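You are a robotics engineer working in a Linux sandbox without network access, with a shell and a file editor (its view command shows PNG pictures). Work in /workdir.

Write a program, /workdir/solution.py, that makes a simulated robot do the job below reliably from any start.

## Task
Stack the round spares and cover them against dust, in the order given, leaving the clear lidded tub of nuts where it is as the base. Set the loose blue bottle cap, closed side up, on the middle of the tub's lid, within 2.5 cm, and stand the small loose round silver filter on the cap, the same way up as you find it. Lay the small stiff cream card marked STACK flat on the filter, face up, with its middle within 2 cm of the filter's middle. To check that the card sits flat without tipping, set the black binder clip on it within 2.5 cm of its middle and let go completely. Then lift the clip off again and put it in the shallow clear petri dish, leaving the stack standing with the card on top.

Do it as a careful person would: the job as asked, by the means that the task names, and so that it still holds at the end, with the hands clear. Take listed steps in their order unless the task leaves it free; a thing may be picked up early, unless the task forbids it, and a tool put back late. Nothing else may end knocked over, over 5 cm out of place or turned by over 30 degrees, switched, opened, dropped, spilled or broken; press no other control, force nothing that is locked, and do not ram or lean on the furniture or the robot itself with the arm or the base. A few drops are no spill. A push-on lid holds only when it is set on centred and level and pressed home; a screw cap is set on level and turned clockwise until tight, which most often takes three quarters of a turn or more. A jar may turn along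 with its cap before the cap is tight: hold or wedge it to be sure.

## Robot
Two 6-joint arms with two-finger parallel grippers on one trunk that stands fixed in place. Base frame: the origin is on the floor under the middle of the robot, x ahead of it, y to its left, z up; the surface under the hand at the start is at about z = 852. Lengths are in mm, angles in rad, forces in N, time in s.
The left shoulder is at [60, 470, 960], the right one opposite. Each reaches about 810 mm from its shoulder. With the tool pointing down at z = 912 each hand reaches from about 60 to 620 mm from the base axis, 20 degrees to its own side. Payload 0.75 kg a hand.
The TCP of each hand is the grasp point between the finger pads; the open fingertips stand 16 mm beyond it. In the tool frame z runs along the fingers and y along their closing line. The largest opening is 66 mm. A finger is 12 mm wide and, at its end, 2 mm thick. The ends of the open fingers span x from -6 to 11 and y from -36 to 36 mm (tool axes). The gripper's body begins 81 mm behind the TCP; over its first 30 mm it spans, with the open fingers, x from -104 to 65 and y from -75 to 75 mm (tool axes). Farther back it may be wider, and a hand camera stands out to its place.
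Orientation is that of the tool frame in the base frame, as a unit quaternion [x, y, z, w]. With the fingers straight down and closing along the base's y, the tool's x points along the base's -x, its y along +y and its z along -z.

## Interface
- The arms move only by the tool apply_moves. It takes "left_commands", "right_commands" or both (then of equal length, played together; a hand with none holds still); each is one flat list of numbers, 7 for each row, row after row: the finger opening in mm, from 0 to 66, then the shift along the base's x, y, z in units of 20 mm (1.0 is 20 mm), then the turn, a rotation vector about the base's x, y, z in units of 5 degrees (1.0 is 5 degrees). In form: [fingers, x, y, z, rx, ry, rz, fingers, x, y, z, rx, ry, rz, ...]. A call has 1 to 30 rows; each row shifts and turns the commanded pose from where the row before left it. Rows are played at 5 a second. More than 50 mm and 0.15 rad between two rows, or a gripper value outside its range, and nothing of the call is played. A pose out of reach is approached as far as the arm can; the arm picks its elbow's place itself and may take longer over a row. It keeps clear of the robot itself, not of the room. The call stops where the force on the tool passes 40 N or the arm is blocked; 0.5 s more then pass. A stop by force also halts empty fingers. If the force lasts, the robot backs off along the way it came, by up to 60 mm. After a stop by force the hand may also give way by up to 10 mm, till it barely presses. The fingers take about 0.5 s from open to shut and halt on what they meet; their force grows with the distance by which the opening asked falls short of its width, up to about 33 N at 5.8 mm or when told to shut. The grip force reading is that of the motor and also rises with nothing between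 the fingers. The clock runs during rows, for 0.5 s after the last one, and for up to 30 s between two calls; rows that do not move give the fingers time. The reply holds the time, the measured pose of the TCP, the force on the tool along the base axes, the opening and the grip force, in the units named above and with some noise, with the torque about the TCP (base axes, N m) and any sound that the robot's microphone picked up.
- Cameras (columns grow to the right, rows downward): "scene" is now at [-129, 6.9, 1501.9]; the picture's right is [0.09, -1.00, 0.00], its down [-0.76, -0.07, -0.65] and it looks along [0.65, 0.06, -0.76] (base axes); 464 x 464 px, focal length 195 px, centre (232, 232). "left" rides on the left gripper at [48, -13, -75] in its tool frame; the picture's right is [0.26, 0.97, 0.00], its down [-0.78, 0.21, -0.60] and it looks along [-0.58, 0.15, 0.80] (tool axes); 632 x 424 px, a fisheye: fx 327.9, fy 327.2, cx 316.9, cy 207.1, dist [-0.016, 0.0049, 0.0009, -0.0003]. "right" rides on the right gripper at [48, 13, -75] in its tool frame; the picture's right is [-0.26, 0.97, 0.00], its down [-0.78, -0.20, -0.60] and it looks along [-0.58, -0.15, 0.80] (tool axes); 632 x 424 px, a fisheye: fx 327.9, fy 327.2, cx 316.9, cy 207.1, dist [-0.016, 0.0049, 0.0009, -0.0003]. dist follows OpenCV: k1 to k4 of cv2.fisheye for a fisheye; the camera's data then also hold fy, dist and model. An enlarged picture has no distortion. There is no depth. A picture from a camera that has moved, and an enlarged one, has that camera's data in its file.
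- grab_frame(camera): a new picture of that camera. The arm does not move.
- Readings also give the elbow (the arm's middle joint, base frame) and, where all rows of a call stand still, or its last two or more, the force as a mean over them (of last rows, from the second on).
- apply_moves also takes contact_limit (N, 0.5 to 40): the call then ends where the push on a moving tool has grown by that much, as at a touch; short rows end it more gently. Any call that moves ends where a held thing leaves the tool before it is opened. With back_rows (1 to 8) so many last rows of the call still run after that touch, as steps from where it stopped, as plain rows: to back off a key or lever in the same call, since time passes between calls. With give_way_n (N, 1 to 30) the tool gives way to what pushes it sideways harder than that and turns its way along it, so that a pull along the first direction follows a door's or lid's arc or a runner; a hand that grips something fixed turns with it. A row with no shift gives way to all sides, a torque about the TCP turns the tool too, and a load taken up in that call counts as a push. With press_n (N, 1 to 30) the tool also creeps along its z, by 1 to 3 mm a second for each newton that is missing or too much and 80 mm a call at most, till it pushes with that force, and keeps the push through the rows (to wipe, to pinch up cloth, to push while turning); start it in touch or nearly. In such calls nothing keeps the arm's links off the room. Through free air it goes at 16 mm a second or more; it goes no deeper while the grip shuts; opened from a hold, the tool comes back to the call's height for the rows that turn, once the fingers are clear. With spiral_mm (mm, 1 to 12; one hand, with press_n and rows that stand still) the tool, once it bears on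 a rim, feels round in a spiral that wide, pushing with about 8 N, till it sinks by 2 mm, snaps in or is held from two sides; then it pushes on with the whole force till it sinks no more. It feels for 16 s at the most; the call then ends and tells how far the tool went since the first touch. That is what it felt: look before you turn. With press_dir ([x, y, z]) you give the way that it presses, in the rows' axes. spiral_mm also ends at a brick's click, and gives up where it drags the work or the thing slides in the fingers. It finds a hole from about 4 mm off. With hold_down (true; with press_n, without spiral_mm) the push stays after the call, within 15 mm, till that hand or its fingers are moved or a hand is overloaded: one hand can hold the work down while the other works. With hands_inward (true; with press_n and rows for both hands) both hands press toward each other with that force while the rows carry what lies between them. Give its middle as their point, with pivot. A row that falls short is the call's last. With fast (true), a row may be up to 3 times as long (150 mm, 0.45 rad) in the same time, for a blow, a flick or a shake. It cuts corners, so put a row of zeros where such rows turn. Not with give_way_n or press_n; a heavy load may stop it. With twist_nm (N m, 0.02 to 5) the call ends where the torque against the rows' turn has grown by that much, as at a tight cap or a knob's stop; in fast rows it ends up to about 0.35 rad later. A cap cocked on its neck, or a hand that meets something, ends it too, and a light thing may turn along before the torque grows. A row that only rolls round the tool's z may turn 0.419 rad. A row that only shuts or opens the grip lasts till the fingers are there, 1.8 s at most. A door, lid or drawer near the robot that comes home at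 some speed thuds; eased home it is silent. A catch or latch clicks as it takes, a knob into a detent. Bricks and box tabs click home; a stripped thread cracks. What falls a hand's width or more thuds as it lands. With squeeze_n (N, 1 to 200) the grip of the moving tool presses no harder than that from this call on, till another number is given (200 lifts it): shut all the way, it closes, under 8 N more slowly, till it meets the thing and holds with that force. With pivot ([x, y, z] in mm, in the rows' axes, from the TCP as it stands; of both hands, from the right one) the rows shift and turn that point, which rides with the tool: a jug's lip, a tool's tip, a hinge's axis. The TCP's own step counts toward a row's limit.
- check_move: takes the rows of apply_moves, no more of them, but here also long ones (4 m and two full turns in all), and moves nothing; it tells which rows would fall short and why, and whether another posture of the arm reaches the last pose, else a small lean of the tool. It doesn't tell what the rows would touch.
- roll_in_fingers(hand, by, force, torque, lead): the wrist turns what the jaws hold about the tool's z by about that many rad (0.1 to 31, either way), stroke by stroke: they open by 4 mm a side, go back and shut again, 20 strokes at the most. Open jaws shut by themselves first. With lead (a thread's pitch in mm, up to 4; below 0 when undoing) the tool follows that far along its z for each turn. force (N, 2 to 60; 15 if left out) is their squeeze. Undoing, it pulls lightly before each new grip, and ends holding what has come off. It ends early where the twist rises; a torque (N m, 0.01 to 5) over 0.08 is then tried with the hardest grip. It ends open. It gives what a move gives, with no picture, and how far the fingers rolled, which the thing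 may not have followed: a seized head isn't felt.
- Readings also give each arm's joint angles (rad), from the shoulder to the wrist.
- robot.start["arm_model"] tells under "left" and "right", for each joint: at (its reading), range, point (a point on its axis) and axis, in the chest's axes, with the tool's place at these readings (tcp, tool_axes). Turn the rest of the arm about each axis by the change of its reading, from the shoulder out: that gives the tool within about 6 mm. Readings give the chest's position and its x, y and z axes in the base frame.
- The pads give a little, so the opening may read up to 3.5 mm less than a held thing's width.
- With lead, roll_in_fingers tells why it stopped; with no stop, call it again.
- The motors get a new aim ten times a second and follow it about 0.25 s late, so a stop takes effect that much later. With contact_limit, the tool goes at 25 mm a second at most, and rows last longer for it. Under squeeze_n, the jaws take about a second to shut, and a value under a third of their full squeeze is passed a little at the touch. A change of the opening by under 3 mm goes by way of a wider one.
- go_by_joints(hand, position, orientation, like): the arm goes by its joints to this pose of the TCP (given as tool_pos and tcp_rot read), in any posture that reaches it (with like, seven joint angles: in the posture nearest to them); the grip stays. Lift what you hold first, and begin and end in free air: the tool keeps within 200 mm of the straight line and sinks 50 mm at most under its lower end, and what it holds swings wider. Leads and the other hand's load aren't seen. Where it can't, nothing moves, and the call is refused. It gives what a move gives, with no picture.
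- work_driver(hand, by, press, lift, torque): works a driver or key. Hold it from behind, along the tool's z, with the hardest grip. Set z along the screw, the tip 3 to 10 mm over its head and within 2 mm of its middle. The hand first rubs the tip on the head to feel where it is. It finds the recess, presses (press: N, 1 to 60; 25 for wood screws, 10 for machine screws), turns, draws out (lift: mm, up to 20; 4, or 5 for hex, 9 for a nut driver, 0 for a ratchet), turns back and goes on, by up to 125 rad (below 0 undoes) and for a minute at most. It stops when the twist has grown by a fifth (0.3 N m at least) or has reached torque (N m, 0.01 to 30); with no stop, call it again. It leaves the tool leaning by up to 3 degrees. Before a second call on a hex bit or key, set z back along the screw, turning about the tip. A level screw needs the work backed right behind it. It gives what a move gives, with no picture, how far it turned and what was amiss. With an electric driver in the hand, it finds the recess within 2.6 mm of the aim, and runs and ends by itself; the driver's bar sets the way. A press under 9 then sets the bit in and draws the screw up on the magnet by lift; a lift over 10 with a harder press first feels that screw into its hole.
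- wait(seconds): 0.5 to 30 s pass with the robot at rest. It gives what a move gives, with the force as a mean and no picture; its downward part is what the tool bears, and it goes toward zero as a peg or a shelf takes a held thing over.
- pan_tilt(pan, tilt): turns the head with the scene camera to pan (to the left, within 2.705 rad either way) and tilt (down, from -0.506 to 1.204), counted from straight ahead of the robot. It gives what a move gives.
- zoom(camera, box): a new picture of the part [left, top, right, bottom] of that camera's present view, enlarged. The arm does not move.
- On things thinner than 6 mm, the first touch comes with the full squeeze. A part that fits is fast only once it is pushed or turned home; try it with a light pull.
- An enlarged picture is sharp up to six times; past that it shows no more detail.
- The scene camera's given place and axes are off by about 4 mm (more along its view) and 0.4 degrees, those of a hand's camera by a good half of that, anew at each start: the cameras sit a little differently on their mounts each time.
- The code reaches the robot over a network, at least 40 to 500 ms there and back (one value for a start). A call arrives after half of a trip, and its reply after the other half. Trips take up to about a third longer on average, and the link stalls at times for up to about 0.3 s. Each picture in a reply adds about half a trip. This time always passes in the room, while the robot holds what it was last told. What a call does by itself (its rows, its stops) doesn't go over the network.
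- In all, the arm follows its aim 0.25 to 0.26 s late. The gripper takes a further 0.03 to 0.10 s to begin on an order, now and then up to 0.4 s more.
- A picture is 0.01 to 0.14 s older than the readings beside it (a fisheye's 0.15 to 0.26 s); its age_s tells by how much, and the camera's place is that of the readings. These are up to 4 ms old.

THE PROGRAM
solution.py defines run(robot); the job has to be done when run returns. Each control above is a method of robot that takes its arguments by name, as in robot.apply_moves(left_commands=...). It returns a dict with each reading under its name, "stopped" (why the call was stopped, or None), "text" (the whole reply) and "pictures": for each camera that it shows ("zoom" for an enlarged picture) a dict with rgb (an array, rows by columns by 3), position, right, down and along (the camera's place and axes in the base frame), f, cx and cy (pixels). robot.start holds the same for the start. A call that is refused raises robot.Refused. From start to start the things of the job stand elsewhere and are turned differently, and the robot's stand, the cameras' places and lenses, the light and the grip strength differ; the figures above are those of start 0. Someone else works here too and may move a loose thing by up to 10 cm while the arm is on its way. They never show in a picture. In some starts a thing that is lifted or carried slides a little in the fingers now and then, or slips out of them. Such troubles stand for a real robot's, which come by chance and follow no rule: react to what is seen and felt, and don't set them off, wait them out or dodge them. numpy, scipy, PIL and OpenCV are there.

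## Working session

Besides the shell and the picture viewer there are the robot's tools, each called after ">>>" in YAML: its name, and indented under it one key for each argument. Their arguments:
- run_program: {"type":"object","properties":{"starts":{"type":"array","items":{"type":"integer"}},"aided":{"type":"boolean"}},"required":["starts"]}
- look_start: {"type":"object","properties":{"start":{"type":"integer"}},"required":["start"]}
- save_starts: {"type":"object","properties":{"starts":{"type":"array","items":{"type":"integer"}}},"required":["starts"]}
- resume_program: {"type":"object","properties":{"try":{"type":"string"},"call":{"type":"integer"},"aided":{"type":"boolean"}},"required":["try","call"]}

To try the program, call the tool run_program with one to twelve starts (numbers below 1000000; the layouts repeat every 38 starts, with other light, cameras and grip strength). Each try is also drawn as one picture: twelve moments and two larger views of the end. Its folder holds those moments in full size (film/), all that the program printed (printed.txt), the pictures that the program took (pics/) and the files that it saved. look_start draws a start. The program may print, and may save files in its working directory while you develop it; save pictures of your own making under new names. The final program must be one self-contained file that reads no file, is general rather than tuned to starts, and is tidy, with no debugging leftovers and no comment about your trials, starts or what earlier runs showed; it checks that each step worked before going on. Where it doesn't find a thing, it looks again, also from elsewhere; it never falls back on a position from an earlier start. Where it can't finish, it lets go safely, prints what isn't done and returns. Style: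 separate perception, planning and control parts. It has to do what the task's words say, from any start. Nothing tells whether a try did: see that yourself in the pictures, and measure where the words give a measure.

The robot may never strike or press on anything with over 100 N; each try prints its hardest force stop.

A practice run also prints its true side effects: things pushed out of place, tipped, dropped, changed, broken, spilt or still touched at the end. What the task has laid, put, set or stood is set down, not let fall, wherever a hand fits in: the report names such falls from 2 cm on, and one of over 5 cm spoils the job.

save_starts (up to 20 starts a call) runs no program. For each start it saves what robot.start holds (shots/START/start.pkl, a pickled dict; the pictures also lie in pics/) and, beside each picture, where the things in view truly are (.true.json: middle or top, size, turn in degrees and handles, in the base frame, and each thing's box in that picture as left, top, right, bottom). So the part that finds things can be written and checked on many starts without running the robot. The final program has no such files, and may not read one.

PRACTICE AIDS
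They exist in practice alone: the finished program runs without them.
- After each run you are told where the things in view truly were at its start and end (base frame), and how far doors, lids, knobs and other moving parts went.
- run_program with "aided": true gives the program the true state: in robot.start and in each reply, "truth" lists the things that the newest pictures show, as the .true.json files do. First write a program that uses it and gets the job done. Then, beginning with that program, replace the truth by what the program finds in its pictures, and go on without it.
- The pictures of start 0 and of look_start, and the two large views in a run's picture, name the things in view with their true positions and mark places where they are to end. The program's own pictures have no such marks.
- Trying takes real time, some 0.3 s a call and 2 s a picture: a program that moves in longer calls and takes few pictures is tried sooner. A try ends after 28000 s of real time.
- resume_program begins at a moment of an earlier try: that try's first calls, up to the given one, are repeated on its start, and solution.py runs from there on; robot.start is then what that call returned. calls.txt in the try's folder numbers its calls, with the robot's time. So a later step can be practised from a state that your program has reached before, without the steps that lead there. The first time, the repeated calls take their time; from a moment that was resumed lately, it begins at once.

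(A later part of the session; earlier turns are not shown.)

View /workdir/view/a.png

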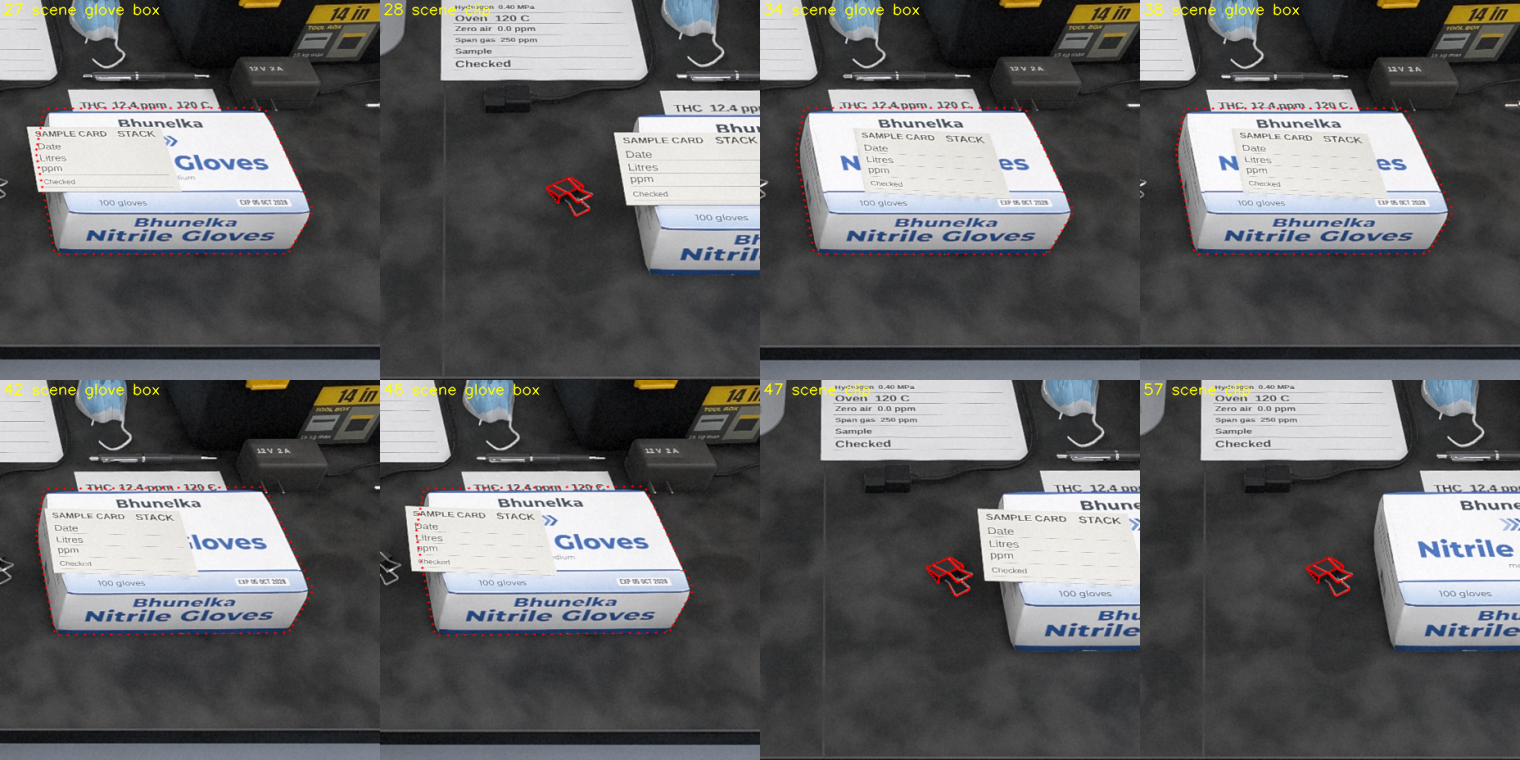

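```bash
cd /workdir && wc -l src/* && cat build.py && cat src/00_header* src/10_geometry*
```

```text
   39 src/00_header.py
  250 src/10_geometry.py
  201 src/20_calibration.py
  355 src/30_shapes.py
  118 src/40_eyes.py
  368 src/50_planning.py
  297 src/60_control.py
  176 src/70_scout.py
  119 src/80_handler.py
  192 src/90_job.py
 2115 total
"""build.py [dev]: dev keeps the lines marked '# dev' and appends the spy."""
import glob,sys
parts=[open(f).read().strip('\n') for f in sorted(glob.glob('/workdir/src/*.py'))]
full='\n\n\n'.join(parts)+'\n'
clean=''.join(l for l in full.splitlines(True) if not l.rstrip().endswith('# dev')).replace('miss = arm.settle(','arm.settle(')
open('/workdir/dev/sol.py','w').write(clean)
out=clean if len(sys.argv)<2 else full+'\n\n'+open('/workdir/dev/x_spy.py').read()+''.join('\n\n'+open(f).read() for f in sys.argv[2:])
open('/workdir/solution.py','w').write(out)
compile(out,'solution.py','exec')
"""Stack a cap, a filter and a card on a tub, test the card with a binder clip, put the clip away.

Lengths are in mm, angles in rad, places in the robot's base frame.  The parts of the file:

  geometry    arm kinematics and camera models
  perception  self-calibration on the bench's pattern; finding and measuring the things
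  planning    hand poses and paths that are in reach and clear of the things
  control     moving the soft-jointed arms and the fingers
  job         the steps, each checked before the next
"""
from dataclasses import dataclass, field, replace
from itertools import product
from typing import Callable, NamedTuple

import cv2
import numpy as np
from scipy.optimize import least_squares
from scipy.spatial.transform import Rotation
from scipy.stats import qmc

BENCH_Z = 852.0
UP = np.array([0.0, 0.0, 1.0])
SIDES = ("left", "right")


class Trouble(Exception):
    """A step could not be done."""


class Mishap(Trouble):
    """Something went wrong that another attempt may mend."""


class Slip(Mishap):
    """A hand has lost what it held."""

    def __init__(self, side):
        super().__init__(f"the {side} hand has lost what it held")
        self.side = side
# ======================================================================================
# Geometry
# ======================================================================================

UPPER_ARM = np.array([59.55, 0.0, 300.0])
FOREARM = 300.0
WRIST_TO_TCP = 200.0
JOINT_RANGE = np.array([[-3.054, 3.054], [-1.815, 1.221], [0.035, 3.106],
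                        [-3.054, 3.054], [-1.832, 2.199], [-3.054, 3.054]])


def about_y(angle):
    c, s = np.cos(angle), np.sin(angle)
    return np.array([[c, 0.0, s], [0.0, 1.0, 0.0], [-s, 0.0, c]])


def about_z(angle):
    c, s = np.cos(angle), np.sin(angle)
    return np.array([[c, -s, 0.0], [s, c, 0.0], [0.0, 0.0, 1.0]])


def turn_by(vector):
    return cv2.Rodrigues(np.asarray(vector, float))[0]


def turn_of(matrix):
    return Rotation.from_matrix(matrix).as_rotvec()


def norm(vectors):
    return np.linalg.norm(vectors, axis=-1)


def unit(vectors):
    return vectors / np.maximum(norm(vectors), 1e-9)[..., None]


def wrap(angle, period=2 * np.pi):
    return (angle + period / 2) % period - period / 2


def bearing(vector):
    return np.arctan2(vector[1], vector[0])


@dataclass(frozen=True, eq=False)
class Pose:
    """A frame: its origin and its axes (as columns)."""
    at: np.ndarray
    axes: np.ndarray = field(default_factory=lambda: np.eye(3))

    def __matmul__(self, inner):
        return Pose(self.outward(inner.at), self.axes @ inner.axes)

    def outward(self, points):
        return np.asarray(points) @ self.axes.T + self.at

    def inward(self, points):
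        return (np.asarray(points) - self.at) @ self.axes

    def inverse(self):
        return Pose(-self.at @ self.axes, self.axes.T)

    def shifted(self, shift):
        return Pose(self.at + shift, self.axes)

    def nudged(self, change):
        """Shifted by change[:3] and turned about its origin by change[3:] (outer axes)."""
        return Pose(self.at + change[:3], turn_by(change[3:]) @ self.axes)

    def change_to(self, other):
        return np.r_[other.at - self.at, turn_of(other.axes @ self.axes.T)]

    @property
    def yaw(self):
        return bearing(self.axes[:, 0])

    @property
    def lean(self):
        return np.arccos(np.clip(self.axes[2, 2], -1.0, 1.0))


def level_pose(at, yaw=0.0):
    return Pose(np.array(at, float), about_z(yaw))


def hand_axes(heading, tilt, roll=0.0):
    """Fingers swung from straight down towards `heading` by `tilt`, then rolled."""
    return about_z(heading) @ about_y(np.pi - tilt) @ about_z(roll)


@dataclass(frozen=True, eq=False)
class Kinematics:
    """An arm's geometry; the left arm's roll joints count the other way round (`mirror`)."""
    shoulder: np.ndarray
    mirror: float

    def chain(self, joints):
        """The elbow, the wrist and the pose of the TCP."""
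        axes = about_z(self.mirror * joints[0]) @ about_y(joints[1])
        elbow = self.shoulder + axes @ UPPER_ARM
        axes = axes @ about_y(joints[2])
        wrist = elbow + FOREARM * axes[:, 2]
        axes = axes @ about_z(self.mirror * joints[3]) @ about_y(joints[4]) @ about_z(self.mirror * joints[5])
        return elbow, wrist, Pose(wrist + WRIST_TO_TCP * axes[:, 2], axes)

    def forward(self, joints):
        return self.chain(joints)[2]

    def jacobian(self, joints):
        pose = self.forward(joints)
        return np.array([pose.change_to(self.forward(joints + step)) / 1e-4 for step in 1e-4 * np.eye(6)]).T

    def postures(self, pose, margin=0.1):
        """The elbow-up joint vectors that give this pose, `margin` inside the joints' ranges."""
        upper = norm(UPPER_ARM)
        wrist = pose.at - WRIST_TO_TCP * pose.axes[:, 2] - self.shoulder
        span = norm(wrist)
        if not 100.0 < span < upper + FOREARM:
            return []
        heading, slope = bearing(wrist), np.arctan2(norm(wrist[:2]), wrist[2])
        above = np.arccos((upper ** 2 + span ** 2 - FOREARM ** 2) / (2 * upper * span))
        below = np.arccos((FOREARM ** 2 + span ** 2 - upper ** 2) / (2 * FOREARM * span))
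        shoulder = slope - above - np.arctan2(UPPER_ARM[0], UPPER_ARM[2])
        rest = (about_z(heading) @ about_y(slope + below)).T @ pose.axes
        found = []
        for flip in (1.0, -1.0):
            joints = np.array([self.mirror * heading, shoulder, slope + below - shoulder,
                               self.mirror * np.arctan2(flip * rest[1, 2], flip * rest[0, 2]),
                               flip * np.arccos(np.clip(rest[2, 2], -1.0, 1.0)),
                               self.mirror * np.arctan2(flip * rest[2, 1], -flip * rest[2, 0])])
            if np.all(joints > JOINT_RANGE[:, 0] + margin) and np.all(joints < JOINT_RANGE[:, 1] - margin):
                found.append(joints)
        return found

    def nearest_posture(self, pose, joints):
        found = self.postures(pose, margin=0.03)
        return min(found, key=lambda other: np.abs(other - joints).sum()) if found else None

    def sharpened(self, joints, pose):
        """Coarse joint readings, improved with the finer reading of the tool's pose."""
        weight = np.repeat([1 / 0.1, 1 / 0.0007], 3)
        slope = weight[:, None] * self.jacobian(joints)
        miss = weight * self.forward(joints).change_to(pose)
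        return joints + np.linalg.solve(slope.T @ slope + np.eye(6) / 0.0007 ** 2, slope.T @ miss)


NOMINAL = {"left": Kinematics(np.array([60.0, 470.0, 960.0]), -1.0),
           "right": Kinematics(np.array([60.0, -470.0, 960.0]), 1.0)}


def block_surface(*spans, step=16.0):
    ticks = [np.linspace(low, high, int(np.ceil((high - low) / step)) + 1) for low, high in spans]
    points = np.stack(np.meshgrid(*ticks), -1).reshape(-1, 3)
    return points[(points[..., None] == np.array(spans)).any((1, 2))]


def finger_surface():
    """Points of the finger on the +y side when it is shut."""
    levels, sides = (-76, -55, -40, 16), ((-20, -26, -21, -3), (20, 26, 18, 8), (8, 7, 6, 0), (28, 28, 26, 2))
    points = []
    for z in (16, 10, 2, -8, -18, -29, -40, -48, -55, -66, -76):
        back, front, inner, outer = (np.interp(z, levels, side) for side in sides)
        points += [(x, y, z) for x in (back, (back + front) / 2, front) for y in (inner, outer)]
    return np.array(points)


# The hand, in its own frame
OPEN = 66.0
PINCH = np.array([2.5, 0.0, 12.0])  # where the fingertips meet
TIP = np.array([8.0, 0.0, 16.0])  # the corner of the shut fingertips that is lowest when they slant
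FINGER = finger_surface()
PALM = [block_surface((-32, 22), (-76, 76), (-105, -73)), block_surface((-40, 25), (-30, 30), (-200, -105)),
        block_surface((-115, -60), (-26, 26), (-141, -94)), block_surface((41, 65), (-26, 26), (-97, -73))]
ARM_RADIUS = 45.0


def finger_parts(hand, opening):
    finger = FINGER + [0.0, opening / 2, 0.0]
    return [hand.outward(finger), hand.outward(finger * [1.0, -1.0, 1.0])]


def arm_parts(model, joints, opening):
    """Sets of points whose convex hulls hold the fingers, the hand and the forearm."""
    elbow, wrist, hand = model.chain(joints)
    ball = ARM_RADIUS * np.vstack([np.eye(3), -np.eye(3)])
    return finger_parts(hand, opening) + [hand.outward(part) for part in PALM] + [np.r_[elbow + ball, wrist + ball]]


@dataclass(frozen=True, eq=False)
class View:
    """A picture, the pose of its camera (axes: right, down, along) and its lens."""
    camera: str
    rgb: np.ndarray
    pose: Pose
    focal: np.ndarray
    centre: np.ndarray
    fisheye: np.ndarray = None
    motors: np.ndarray = None
    opening: float = 66.0
    hidden: np.ndarray = None  # the pixels that a hand covers

    @property
    def size(self):
        return np.array(self.rgb.shape[1::-1])

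    def project(self, points):
        """Pixel (column, row) of each point; far outside the picture if it lies behind."""
        local = self.pose.inward(points)
        if self.fisheye is None:
            flat = local[..., :2] / np.maximum(local[..., 2:], 1e-3)
        else:
            radius = np.maximum(norm(local[..., :2]), 1e-9)
            angle = np.minimum(np.arctan2(radius, local[..., 2]), 1.6)
            flat = local[..., :2] * (angle * self._stretch(angle) / radius)[..., None]
        return np.clip(self.centre + self.focal * flat, -2e4, 2e4)

    def rays(self, pixels):
        flat = (np.asarray(pixels, float) - self.centre) / self.focal
        if self.fisheye is not None:
            radius = angle = np.maximum(norm(flat), 1e-9)
            for _ in range(4):
                angle = radius / self._stretch(angle)
            flat = flat * (np.tan(np.minimum(angle, 1.5)) / radius)[..., None]
        return unit(np.concatenate([flat, np.ones_like(flat[..., :1])], -1)) @ self.pose.axes.T

    def on_level(self, pixels, height):
        return meet_level(self.pose.at, self.rays(pixels), height)

    def shows(self, points, border=2.0):
        pixels = self.project(points)
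        return np.all((pixels > border) & (pixels < self.size - 1 - border), axis=-1)

    def behind(self, parts, margin):
        """This view, with the pixels marked that these convex parts of the robot hide."""
        hidden = np.zeros(self.rgb.shape[:2], np.uint8)
        for points in parts:
            points = points[self.pose.inward(points)[:, 2] > 8.0]
            if len(points):
                outline = cv2.convexHull(self.project(points).astype(np.int32))
                cv2.fillConvexPoly(hidden, outline, 1)
                cv2.polylines(hidden, [outline], True, 1, 1 + 2 * round(margin * self.focal[0]))
        return replace(self, hidden=hidden > 0)

    def _stretch(self, angle):
        return 1 + sum(k * angle ** (2 * n + 2) for n, k in enumerate(self.fisheye))


def meet_level(origin, rays, height):
    return origin + rays * ((height - origin[2]) / np.minimum(rays[..., 2:], -1e-3))
```

```bash
cd /workdir && cat src/50_planning*
```

```text
# ======================================================================================
# Planning
# ======================================================================================

STAND_OFF = 55.0  # how far behind its grip the hand stops for a look
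RISE = 14.0  # the last part of the way down, which the wrist does alone
AMPLE = 30.0  # clearance beyond which more is worth nothing
DEAR = 6.0  # the cost of a plan beyond which the thing is first brought to a better place
TILTS = np.radians([5.0, 15.0, 25.0, 35.0, 42.0, 47.0, 51.0, 54.0, 57.0])
LEANS = (0.0, 0.04, 0.08)  # by which a thing may be set down askew, for the sake of the arm's reach
HEADINGS = np.radians(np.arange(-180.0, 180.0, 7.5))
LIFTS = np.array([[0.0, -lift, lift * fold, 0.0, 0.0, 0.0]
                  for lift in (0.1, 0.2, 0.3, 0.45, 0.6, 0.8) for fold in (0.0, 0.6, 1.0)])
BALANCE = {CLIP: np.array([-4.0, 0.0, 0.0])}  # the point of the underside that the weight rests on


class Room:
    """What is known to be where."""

    def __init__(self, calibration, places=()):
        self.calibration = calibration
        self.places = dict(places)

    def supposing(self, shape, pose):
        return Room(self.calibration, {**self.places, shape: pose})

    @property
    def bench(self):
        return self.calibration.bench

    def top_of(self, shape):
        """The middle of the surface on which another thing can rest."""
        return self.places[shape].at + (shape.wall or shape.height) * UP

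    def support_of(self, shape, at=None):
        """The highest thing under this one, as it stands or if it were `at` a place; None for the bench."""
        at = self.places[shape].at if at is None else at
        rises = {other: at - self.top_of(other) for other in self.places if other is not shape}
        under = [other for other, rise in rises.items() if rise[2] > -4.5 and norm(rise[:2]) < other.radius]
        return min(under, key=lambda other: rises[other][2], default=None)

    def rests_on(self, shape, support, within):
        return (self.support_of(shape) is support
                and norm((self.places[shape].at - self.top_of(support)) * [1.0, 1.0, within / 4.5]) < within)

    def landing(self, shape, at):
        """The spot on which a thing comes to rest if it is let go at this place."""
        support = self.support_of(shape, at)
        return np.r_[at[:2], self.top_of(support)[2] if support else self.bench]

    def free_spots(self, shape):
        """Bare spots of the bench with room for this thing and the fingers."""
        spots = self.calibration.bare_spots()
        others = [other.distance(pose.inward(spots)) for other, pose in self.places.items() if other is not shape]
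        return spots[np.min(others, axis=0) > shape.radius + 25.0]

    def distance(self, points, without=None):
        """How far each point is from the bench and the things."""
        things = [shape.distance(pose.inward(points)) for shape, pose in self.places.items() if shape is not without]
        return np.min([points[:, 2] - self.bench, *things], axis=0)

    def clearances(self, model, joints, opening, without=None):
        """The room that is left round the fingers, whose tips may touch down, and round the rest of the arm."""
        elbow, wrist, hand = model.chain(joints)
        fingers = self.distance(np.vstack(finger_parts(hand.shifted(4.0 * UP), opening)), without)
        palm = self.distance(hand.outward(np.vstack(PALM)))
        forearm = self.distance(np.linspace(wrist, elbow, 8)) - ARM_RADIUS
        return fingers.min(), min(palm.min(), forearm.min())


class Grip(NamedTuple):
    """A way to hold a thing."""
    hand: Pose  # in the thing's frame
    opening: float  # of the fingers before they shut
    cost: float = 0.0
    yielding: Pose = Pose(np.zeros(3))  # how the thing moves as the fingers shut


class Plan(NamedTuple):
    cost: float
    grip: Grip
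    pose: Pose  # of the thing


class Load(NamedTuple):
    """A thing in the fingers."""
    shape: Shape
    grip: Grip
    origin: Pose  # its pose when the fingers had shut


def pinching(point, axes):
    """The hand's pose with its fingertips on this point."""
    return Pose(np.array(point, float) - axes @ PINCH, axes)


def turning(centre, turn):
    return Pose(centre) @ Pose(np.zeros(3), turn_by(turn)) @ Pose(-centre)


def tilt_cost(tilt):
    return min(12.0 * (tilt - np.radians(42.0)) ** 2, 1.2)


def round_grips(height, opening):
    return [Grip(pinching((0.0, 0.0, height), hand_axes(0.0, tilt)), opening, tilt_cost(tilt)) for tilt in TILTS]


def clip_grips():
    """Across the body near its spine, with the tips right down; a clip that lies askew is turned square."""
    grips = []
    for (heading, x), tilt, swerve in product(((0.0, -0.5), (np.pi, -8.5)), TILTS, (0.0, -0.17, 0.17, -0.35, 0.35)):
        axes = hand_axes(heading, tilt)
        point = np.array([x, 0.0, 0.5 + (axes @ (PINCH - TIP))[2]])
        cost = tilt_cost(tilt) + 7.0 * abs(swerve)
        grips.append(Grip(pinching(point, axes), 40.0, cost, turning(point, swerve * UP)))
    return grips


def card_grips():
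    """Flat on an edge that juts out; the lower finger lifts that edge as the fingers shut."""
    grips = []
    for inward, lift, aside, swerve in product(spokes(4), (20.0, 28.0, 36.0, 44.0), (0.0, -16.0, 16.0),
                                               np.radians(np.arange(-45.0, 46.0, 7.5))):
        half, sideways = np.abs(inward[:2]) @ CARD.half, np.cross(UP, inward)
        axes = hand_axes(bearing(inward) + swerve, np.pi / 2, np.pi / 2)
        cost = swerve ** 2 + lift / 40.0 + abs(aside) / 20.0
        grips.append(Grip(pinching((11.0 - half) * inward + aside * sideways, axes), OPEN, cost,
                          turning(half * inward, sideways * lift / half / 2)))
    return grips


GRIPS = {CAP: round_grips(15.0, OPEN), FILTER: round_grips(10.5, 58.0), CARD: card_grips(), CLIP: clip_grips()}


def raised(hand, rise):
    """The hand with its fingertips so much higher: turned about the wrist, unless it points steeply down."""
    along = hand.axes[:, 2]
    tilt = np.arccos(-along[2])
    if tilt < 0.55:
        return hand.shifted(rise * UP)
    turn = turn_by(unit(np.cross(along, UP)) * (np.arccos(-along[2] - rise / WRIST_TO_TCP) - tilt))
    return Pose(hand.at + WRIST_TO_TCP * (turn @ along - along), turn @ hand.axes)


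def backed_off(hand, distance):
    return hand.shifted(-distance * hand.axes[:, 2])


def pick_poses(shape, pose, grip):
    """The hand at its first look, just before it is there, and there."""
    hand = pose @ grip.yielding @ grip.hand
    if shape is CARD:
        lower_tip = hand.outward([PINCH + [0.0, side * grip.opening / 2, 0.0] for side in (-1.0, 1.0)])[:, 2].min()
        ready = hand.shifted(min(0.0, pose.at[2] - 16.0 - lower_tip) * UP)
        return ready.shifted(-35.0 * unit(hand.axes[:, 2] * [1.0, 1.0, 0.0])), ready, hand
    ready = raised(hand, RISE)
    return backed_off(ready, STAND_OFF), ready, hand


def place_poses(shape, pose, grip):
    """The hand above the place, at it, and drawn back from it."""
    hand = pose @ grip.hand
    return raised(hand, 30.0), hand, backed_off(hand, 45.0) if shape is CARD else raised(hand, 45.0)


def release_opening(shape, pose, grip):
    return 24.0 if shape is CARD and pose.lean < 0.05 else grip.opening


def balance_point(shape):
    return BALANCE.get(shape, np.zeros(3))


def resting(shape, spot, yaw):
    """The pose of a thing that stands with its weight on this spot."""
    return level_pose(spot, yaw) @ Pose(-balance_point(shape))


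def leaning(shape, pose, grip, lean):
    """The thing tipped on its edge, such that the fingers that hold it point less steeply down."""
    axis = unit(np.cross((pose @ grip.hand).axes[:, 2], UP))
    return pose.nudged(lean * np.r_[0.7 * shape.radius * UP, axis])


def extent(shape, pose, direction, start=np.zeros(3)):
    """How far it is in this direction from `start` (in an oblong thing's frame) to the thing's edge."""
    direction = (direction @ pose.axes)[:2]
    return np.min((shape.half - np.sign(direction) * start[:2]) / np.maximum(np.abs(direction), 1e-6))


def jutting_poses(card, box, overhang=26.0):
    """The card slid straight to each side of the box, till its nearest edge juts out."""
    for direction in spokes(4) @ box.axes.T:
        reach = extent(CARD, card, direction)
        yield card.shifted((extent(BOX, box, direction, box.inward(card.at)) + min(overhang, 0.55 * reach) - reach)
                           * direction)


def card_stroke(card, box, goal):
    """Start and end of a fingertip's stroke that takes the card towards `goal`.

    It starts on the box and pushes the card's rear edge; where there is no room for that, it draws on the card."""
    direction, middle = unit(goal.at - card.at), box.inward(card.at)
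    reach, room = extent(CARD, card, direction), extent(BOX, box, -direction, middle) - 12.0
    if room < reach + 7.0:
        start = card.at - min(room, reach - 8.0) * direction
        return start, start + min(90.0, room + reach - 12.0) * direction
    behind = min(room, reach + 13.0)
    start = card.at - behind * direction
    return start, start + (behind - reach - 2.0 + min(norm(goal.at - card.at), 50.0)) * direction


def joint_margin(motors):
    return np.min(np.ptp(JOINT_RANGE, axis=1) / 2 - np.abs(motors - JOINT_RANGE.mean(1)))


def straight_path(model, joints, target):
    """Joint vectors along the straight line to a pose, or None where the arm cannot follow it."""
    start = model.forward(joints)
    change = start.change_to(target)
    steps = int(np.ceil(max(norm(change[:3]) / 15.0, norm(change[3:]) / 0.06, 1e-9)))
    path = [joints]
    for step in range(1, steps + 1):
        joints = model.nearest_posture(start.nudged(change * step / steps), joints)
        if joints is None or np.abs(joints - path[-1]).max() > 0.5:
            return None
        path.append(joints)
    return path[1:]


def cheapest(plans):
    return min((plan for plan in plans if np.isfinite(plan.cost)), key=lambda plan: plan.cost, default=None)


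def cost_of(plan):
    return plan.cost if plan else np.inf


class Planner:
    """Chooses grips and routes for one arm."""

    def __init__(self, room, side):
        self.room, self.side = room, side

    @property
    def model(self):
        return self.room.calibration.kinematics(self.side)

    def posture(self, hand):
        """The joints for this pose, short of their stops, a stretched elbow and a straight wrist; else None."""
        for joints in self.model.postures(hand, -0.1):
            motors = joints - self.room.calibration.offsets(self.side)
            if motors[2] > 0.38 and motors[4] > 0.15 and joint_margin(motors) > 0.07:
                return joints
        return None

    def pick(self, shape, grip):
        """The best way to take a thing with this grip, or None."""
        pose = self.room.places[shape]
        poses = [pose] if shape.symmetry else [level_pose(pose.at, heading) for heading in HEADINGS]
        return cheapest(Plan(self._pick_cost(shape, pose, grip), grip, pose) for pose in poses)

    def place(self, shape, grip, spot, start=None):
        """The best way to set a thing down with its weight on this spot (from the posture `start`), or None."""
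        def cost(pose):
            own = self._place_cost(shape, pose, grip) + 10.0 * pose.lean
            if start is None or own == np.inf:
                return own
            return own + 0.1 * np.abs(self.posture(pose @ grip.hand) - start).sum()

        poses = [leaning(shape, resting(shape, spot, heading), grip, lean)
                 for heading, lean in product(HEADINGS, (0.0,) if shape is CARD else LEANS)]
        return cheapest(Plan(cost(pose), grip, pose) for pose in poses)

    def transfer(self, shape, spot):
        """The best way to take a thing such that it can be set down on this spot, or None."""
        return cheapest(pick._replace(cost=pick.cost + cost_of(self.place(shape, pick.grip, spot)))
                        for pick in self._picks(shape)[:20])

    def relay(self, shape, taker, goal):
        """How to bring a thing to a bare spot from which `taker` can carry it to `goal`, or None."""
        picks, plans = self._picks(shape)[:4], []
        square = [grip for grip in GRIPS[shape] if np.allclose(grip.yielding.axes, np.eye(3))]
        onward = [plan for plan in (taker.place(shape, grip, goal) for grip in square) if plan]
        spots = self.room.free_spots(shape)
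        spots = spots[np.argsort(norm(spots - self.room.places[shape].at))] if picks and onward else []
        for spot, swerve, flip in product(spots, (-0.5, 0.0, 0.5), (0.0, np.pi)):
            pose = level_pose(spot, bearing(spot - taker.model.shoulder) + swerve + flip)
            plan = cheapest(Plan(pick.cost + self._place_cost(shape, pose, pick.grip), pick.grip, pose)
                            for pick in picks)
            if plan:
                cost = min(taker._pick_cost(shape, pose, other.grip) + other.cost for other in onward)
                if cost < cheapest(onward).cost + 3.5:
                    plans.append(plan._replace(cost=plan.cost + cost))
            if len(plans) == 12:
                break
        return cheapest(plans)

    def stroke(self, start, end):
        """The best pose of the shut fingers to touch down at `start` and slide sideways to `end`, or None."""
        def cost(hand):
            corners = [raised(hand, rise).shifted(shift) for rise in (30.0, 0.0) for shift in (0.0, end - start)]
            return self._cost(corners, 0.0, CARD)

        plans = []
        for side, swerve, tilt in product((-0.5, 0.5), np.linspace(-0.5, 0.5, 9), TILTS[3:7]):
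            axes = hand_axes(bearing(end - start) + side * np.pi + swerve, tilt)
            hand = Pose(start - axes @ TIP, axes)
            plans.append(Plan(cost(hand) + tilt_cost(tilt) + 6.0 * swerve ** 2, None, hand))
        return cheapest(plans)

    def route(self, start, goal, opening, load=None):
        """Joint vectors that lead to `goal` over everything, as low as is safe; None if there is no such way."""
        def clearance(joints):
            rooms = self.room.clearances(self.model, joints, opening)
            if load:
                pose = self.model.forward(joints) @ load.grip.hand.inverse()
                rooms += (self.room.distance(pose.outward(load.shape.edges[:, :3])).min(),)
            return min(rooms)

        def leg(first, last):
            return list(np.linspace(first, last, int(np.abs(last - first).max() / 0.04) + 2)[1:])

        def is_clear(path):
            for joints in path:
                at = self.model.forward(joints).at
                needed = min(AMPLE, *(min(share * room, room - 3.0) + widening * norm(at - end) for end, room in ends))
                if joints[1] < JOINT_RANGE[1, 0] + 0.1 or clearance(joints) < needed:
                    return False
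            return True

        ends = [(self.model.forward(joints).at, min(clearance(joints), AMPLE + 3.0)) for joints in (start, goal)]
        for share, widening in ((1.0, 0.15), (0.8, 0.08), (0.6, 0.04), (0.35, 0.0)):
            ups, downs = ([lift for lift in LIFTS if is_clear(leg(end, end + lift))] for end in (start, goal))
            for up, down in sorted(product(ups, downs), key=lambda pair: norm(pair[0]) + norm(pair[1])):
                if is_clear(leg(start + up, goal + down)):
                    return leg(start, start + up) + leg(start + up, goal + down) + leg(goal + down, goal)
        return None

    def _picks(self, shape):
        return sorted(filter(None, (self.pick(shape, grip) for grip in GRIPS[shape])), key=cost_of)

    def _pick_cost(self, shape, pose, grip):
        return grip.cost + self._cost(pick_poses(shape, pose, grip), grip.opening, shape)

    def _place_cost(self, shape, pose, grip):
        return self._cost(place_poses(shape, pose, grip), release_opening(shape, pose, grip), shape)

    def _cost(self, hands, opening, shape):
        """How awkward and how tight it is to go through these poses; it rises steeply towards the limits."""
        postures = []
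        for hand in hands:
            postures.append(self.posture(hand))
            if postures[-1] is None or np.abs(postures[-1] - postures[0]).max() > 1.2:
                return np.inf
        fingers, arm = np.min([self.room.clearances(self.model, joints, opening, shape) for joints in postures], axis=0)
        if fingers < 1.0 or arm < 5.0:
            return np.inf
        return (max(map(self._awkwardness, postures)) + 3.0 / fingers
                + 4.0 * (1.0 - min(arm, AMPLE) / AMPLE) ** 2 + 0.4 * max(0.0, 10.0 - arm))

    def _awkwardness(self, joints):
        hand, motors = self.model.forward(joints), joints - self.room.calibration.offsets(self.side)
        aside = np.cross(unit((hand.at - self.model.shoulder) * [1.0, 1.0, 0.0]), hand.axes[:, 2])[2]
        shortfalls = np.array([0.95 - motors[2], 0.8 - motors[2], 0.6 - motors[4], 0.25 - motors[4],
                               np.abs(motors[[3, 5]]).max() - 2.2, 0.15 - joint_margin(motors)])
        return 2.0 * aside ** 2 + np.maximum(shortfalls, 0.0) @ [2.0, 10.0, 3.0, 20.0, 1.0, 20.0]
```

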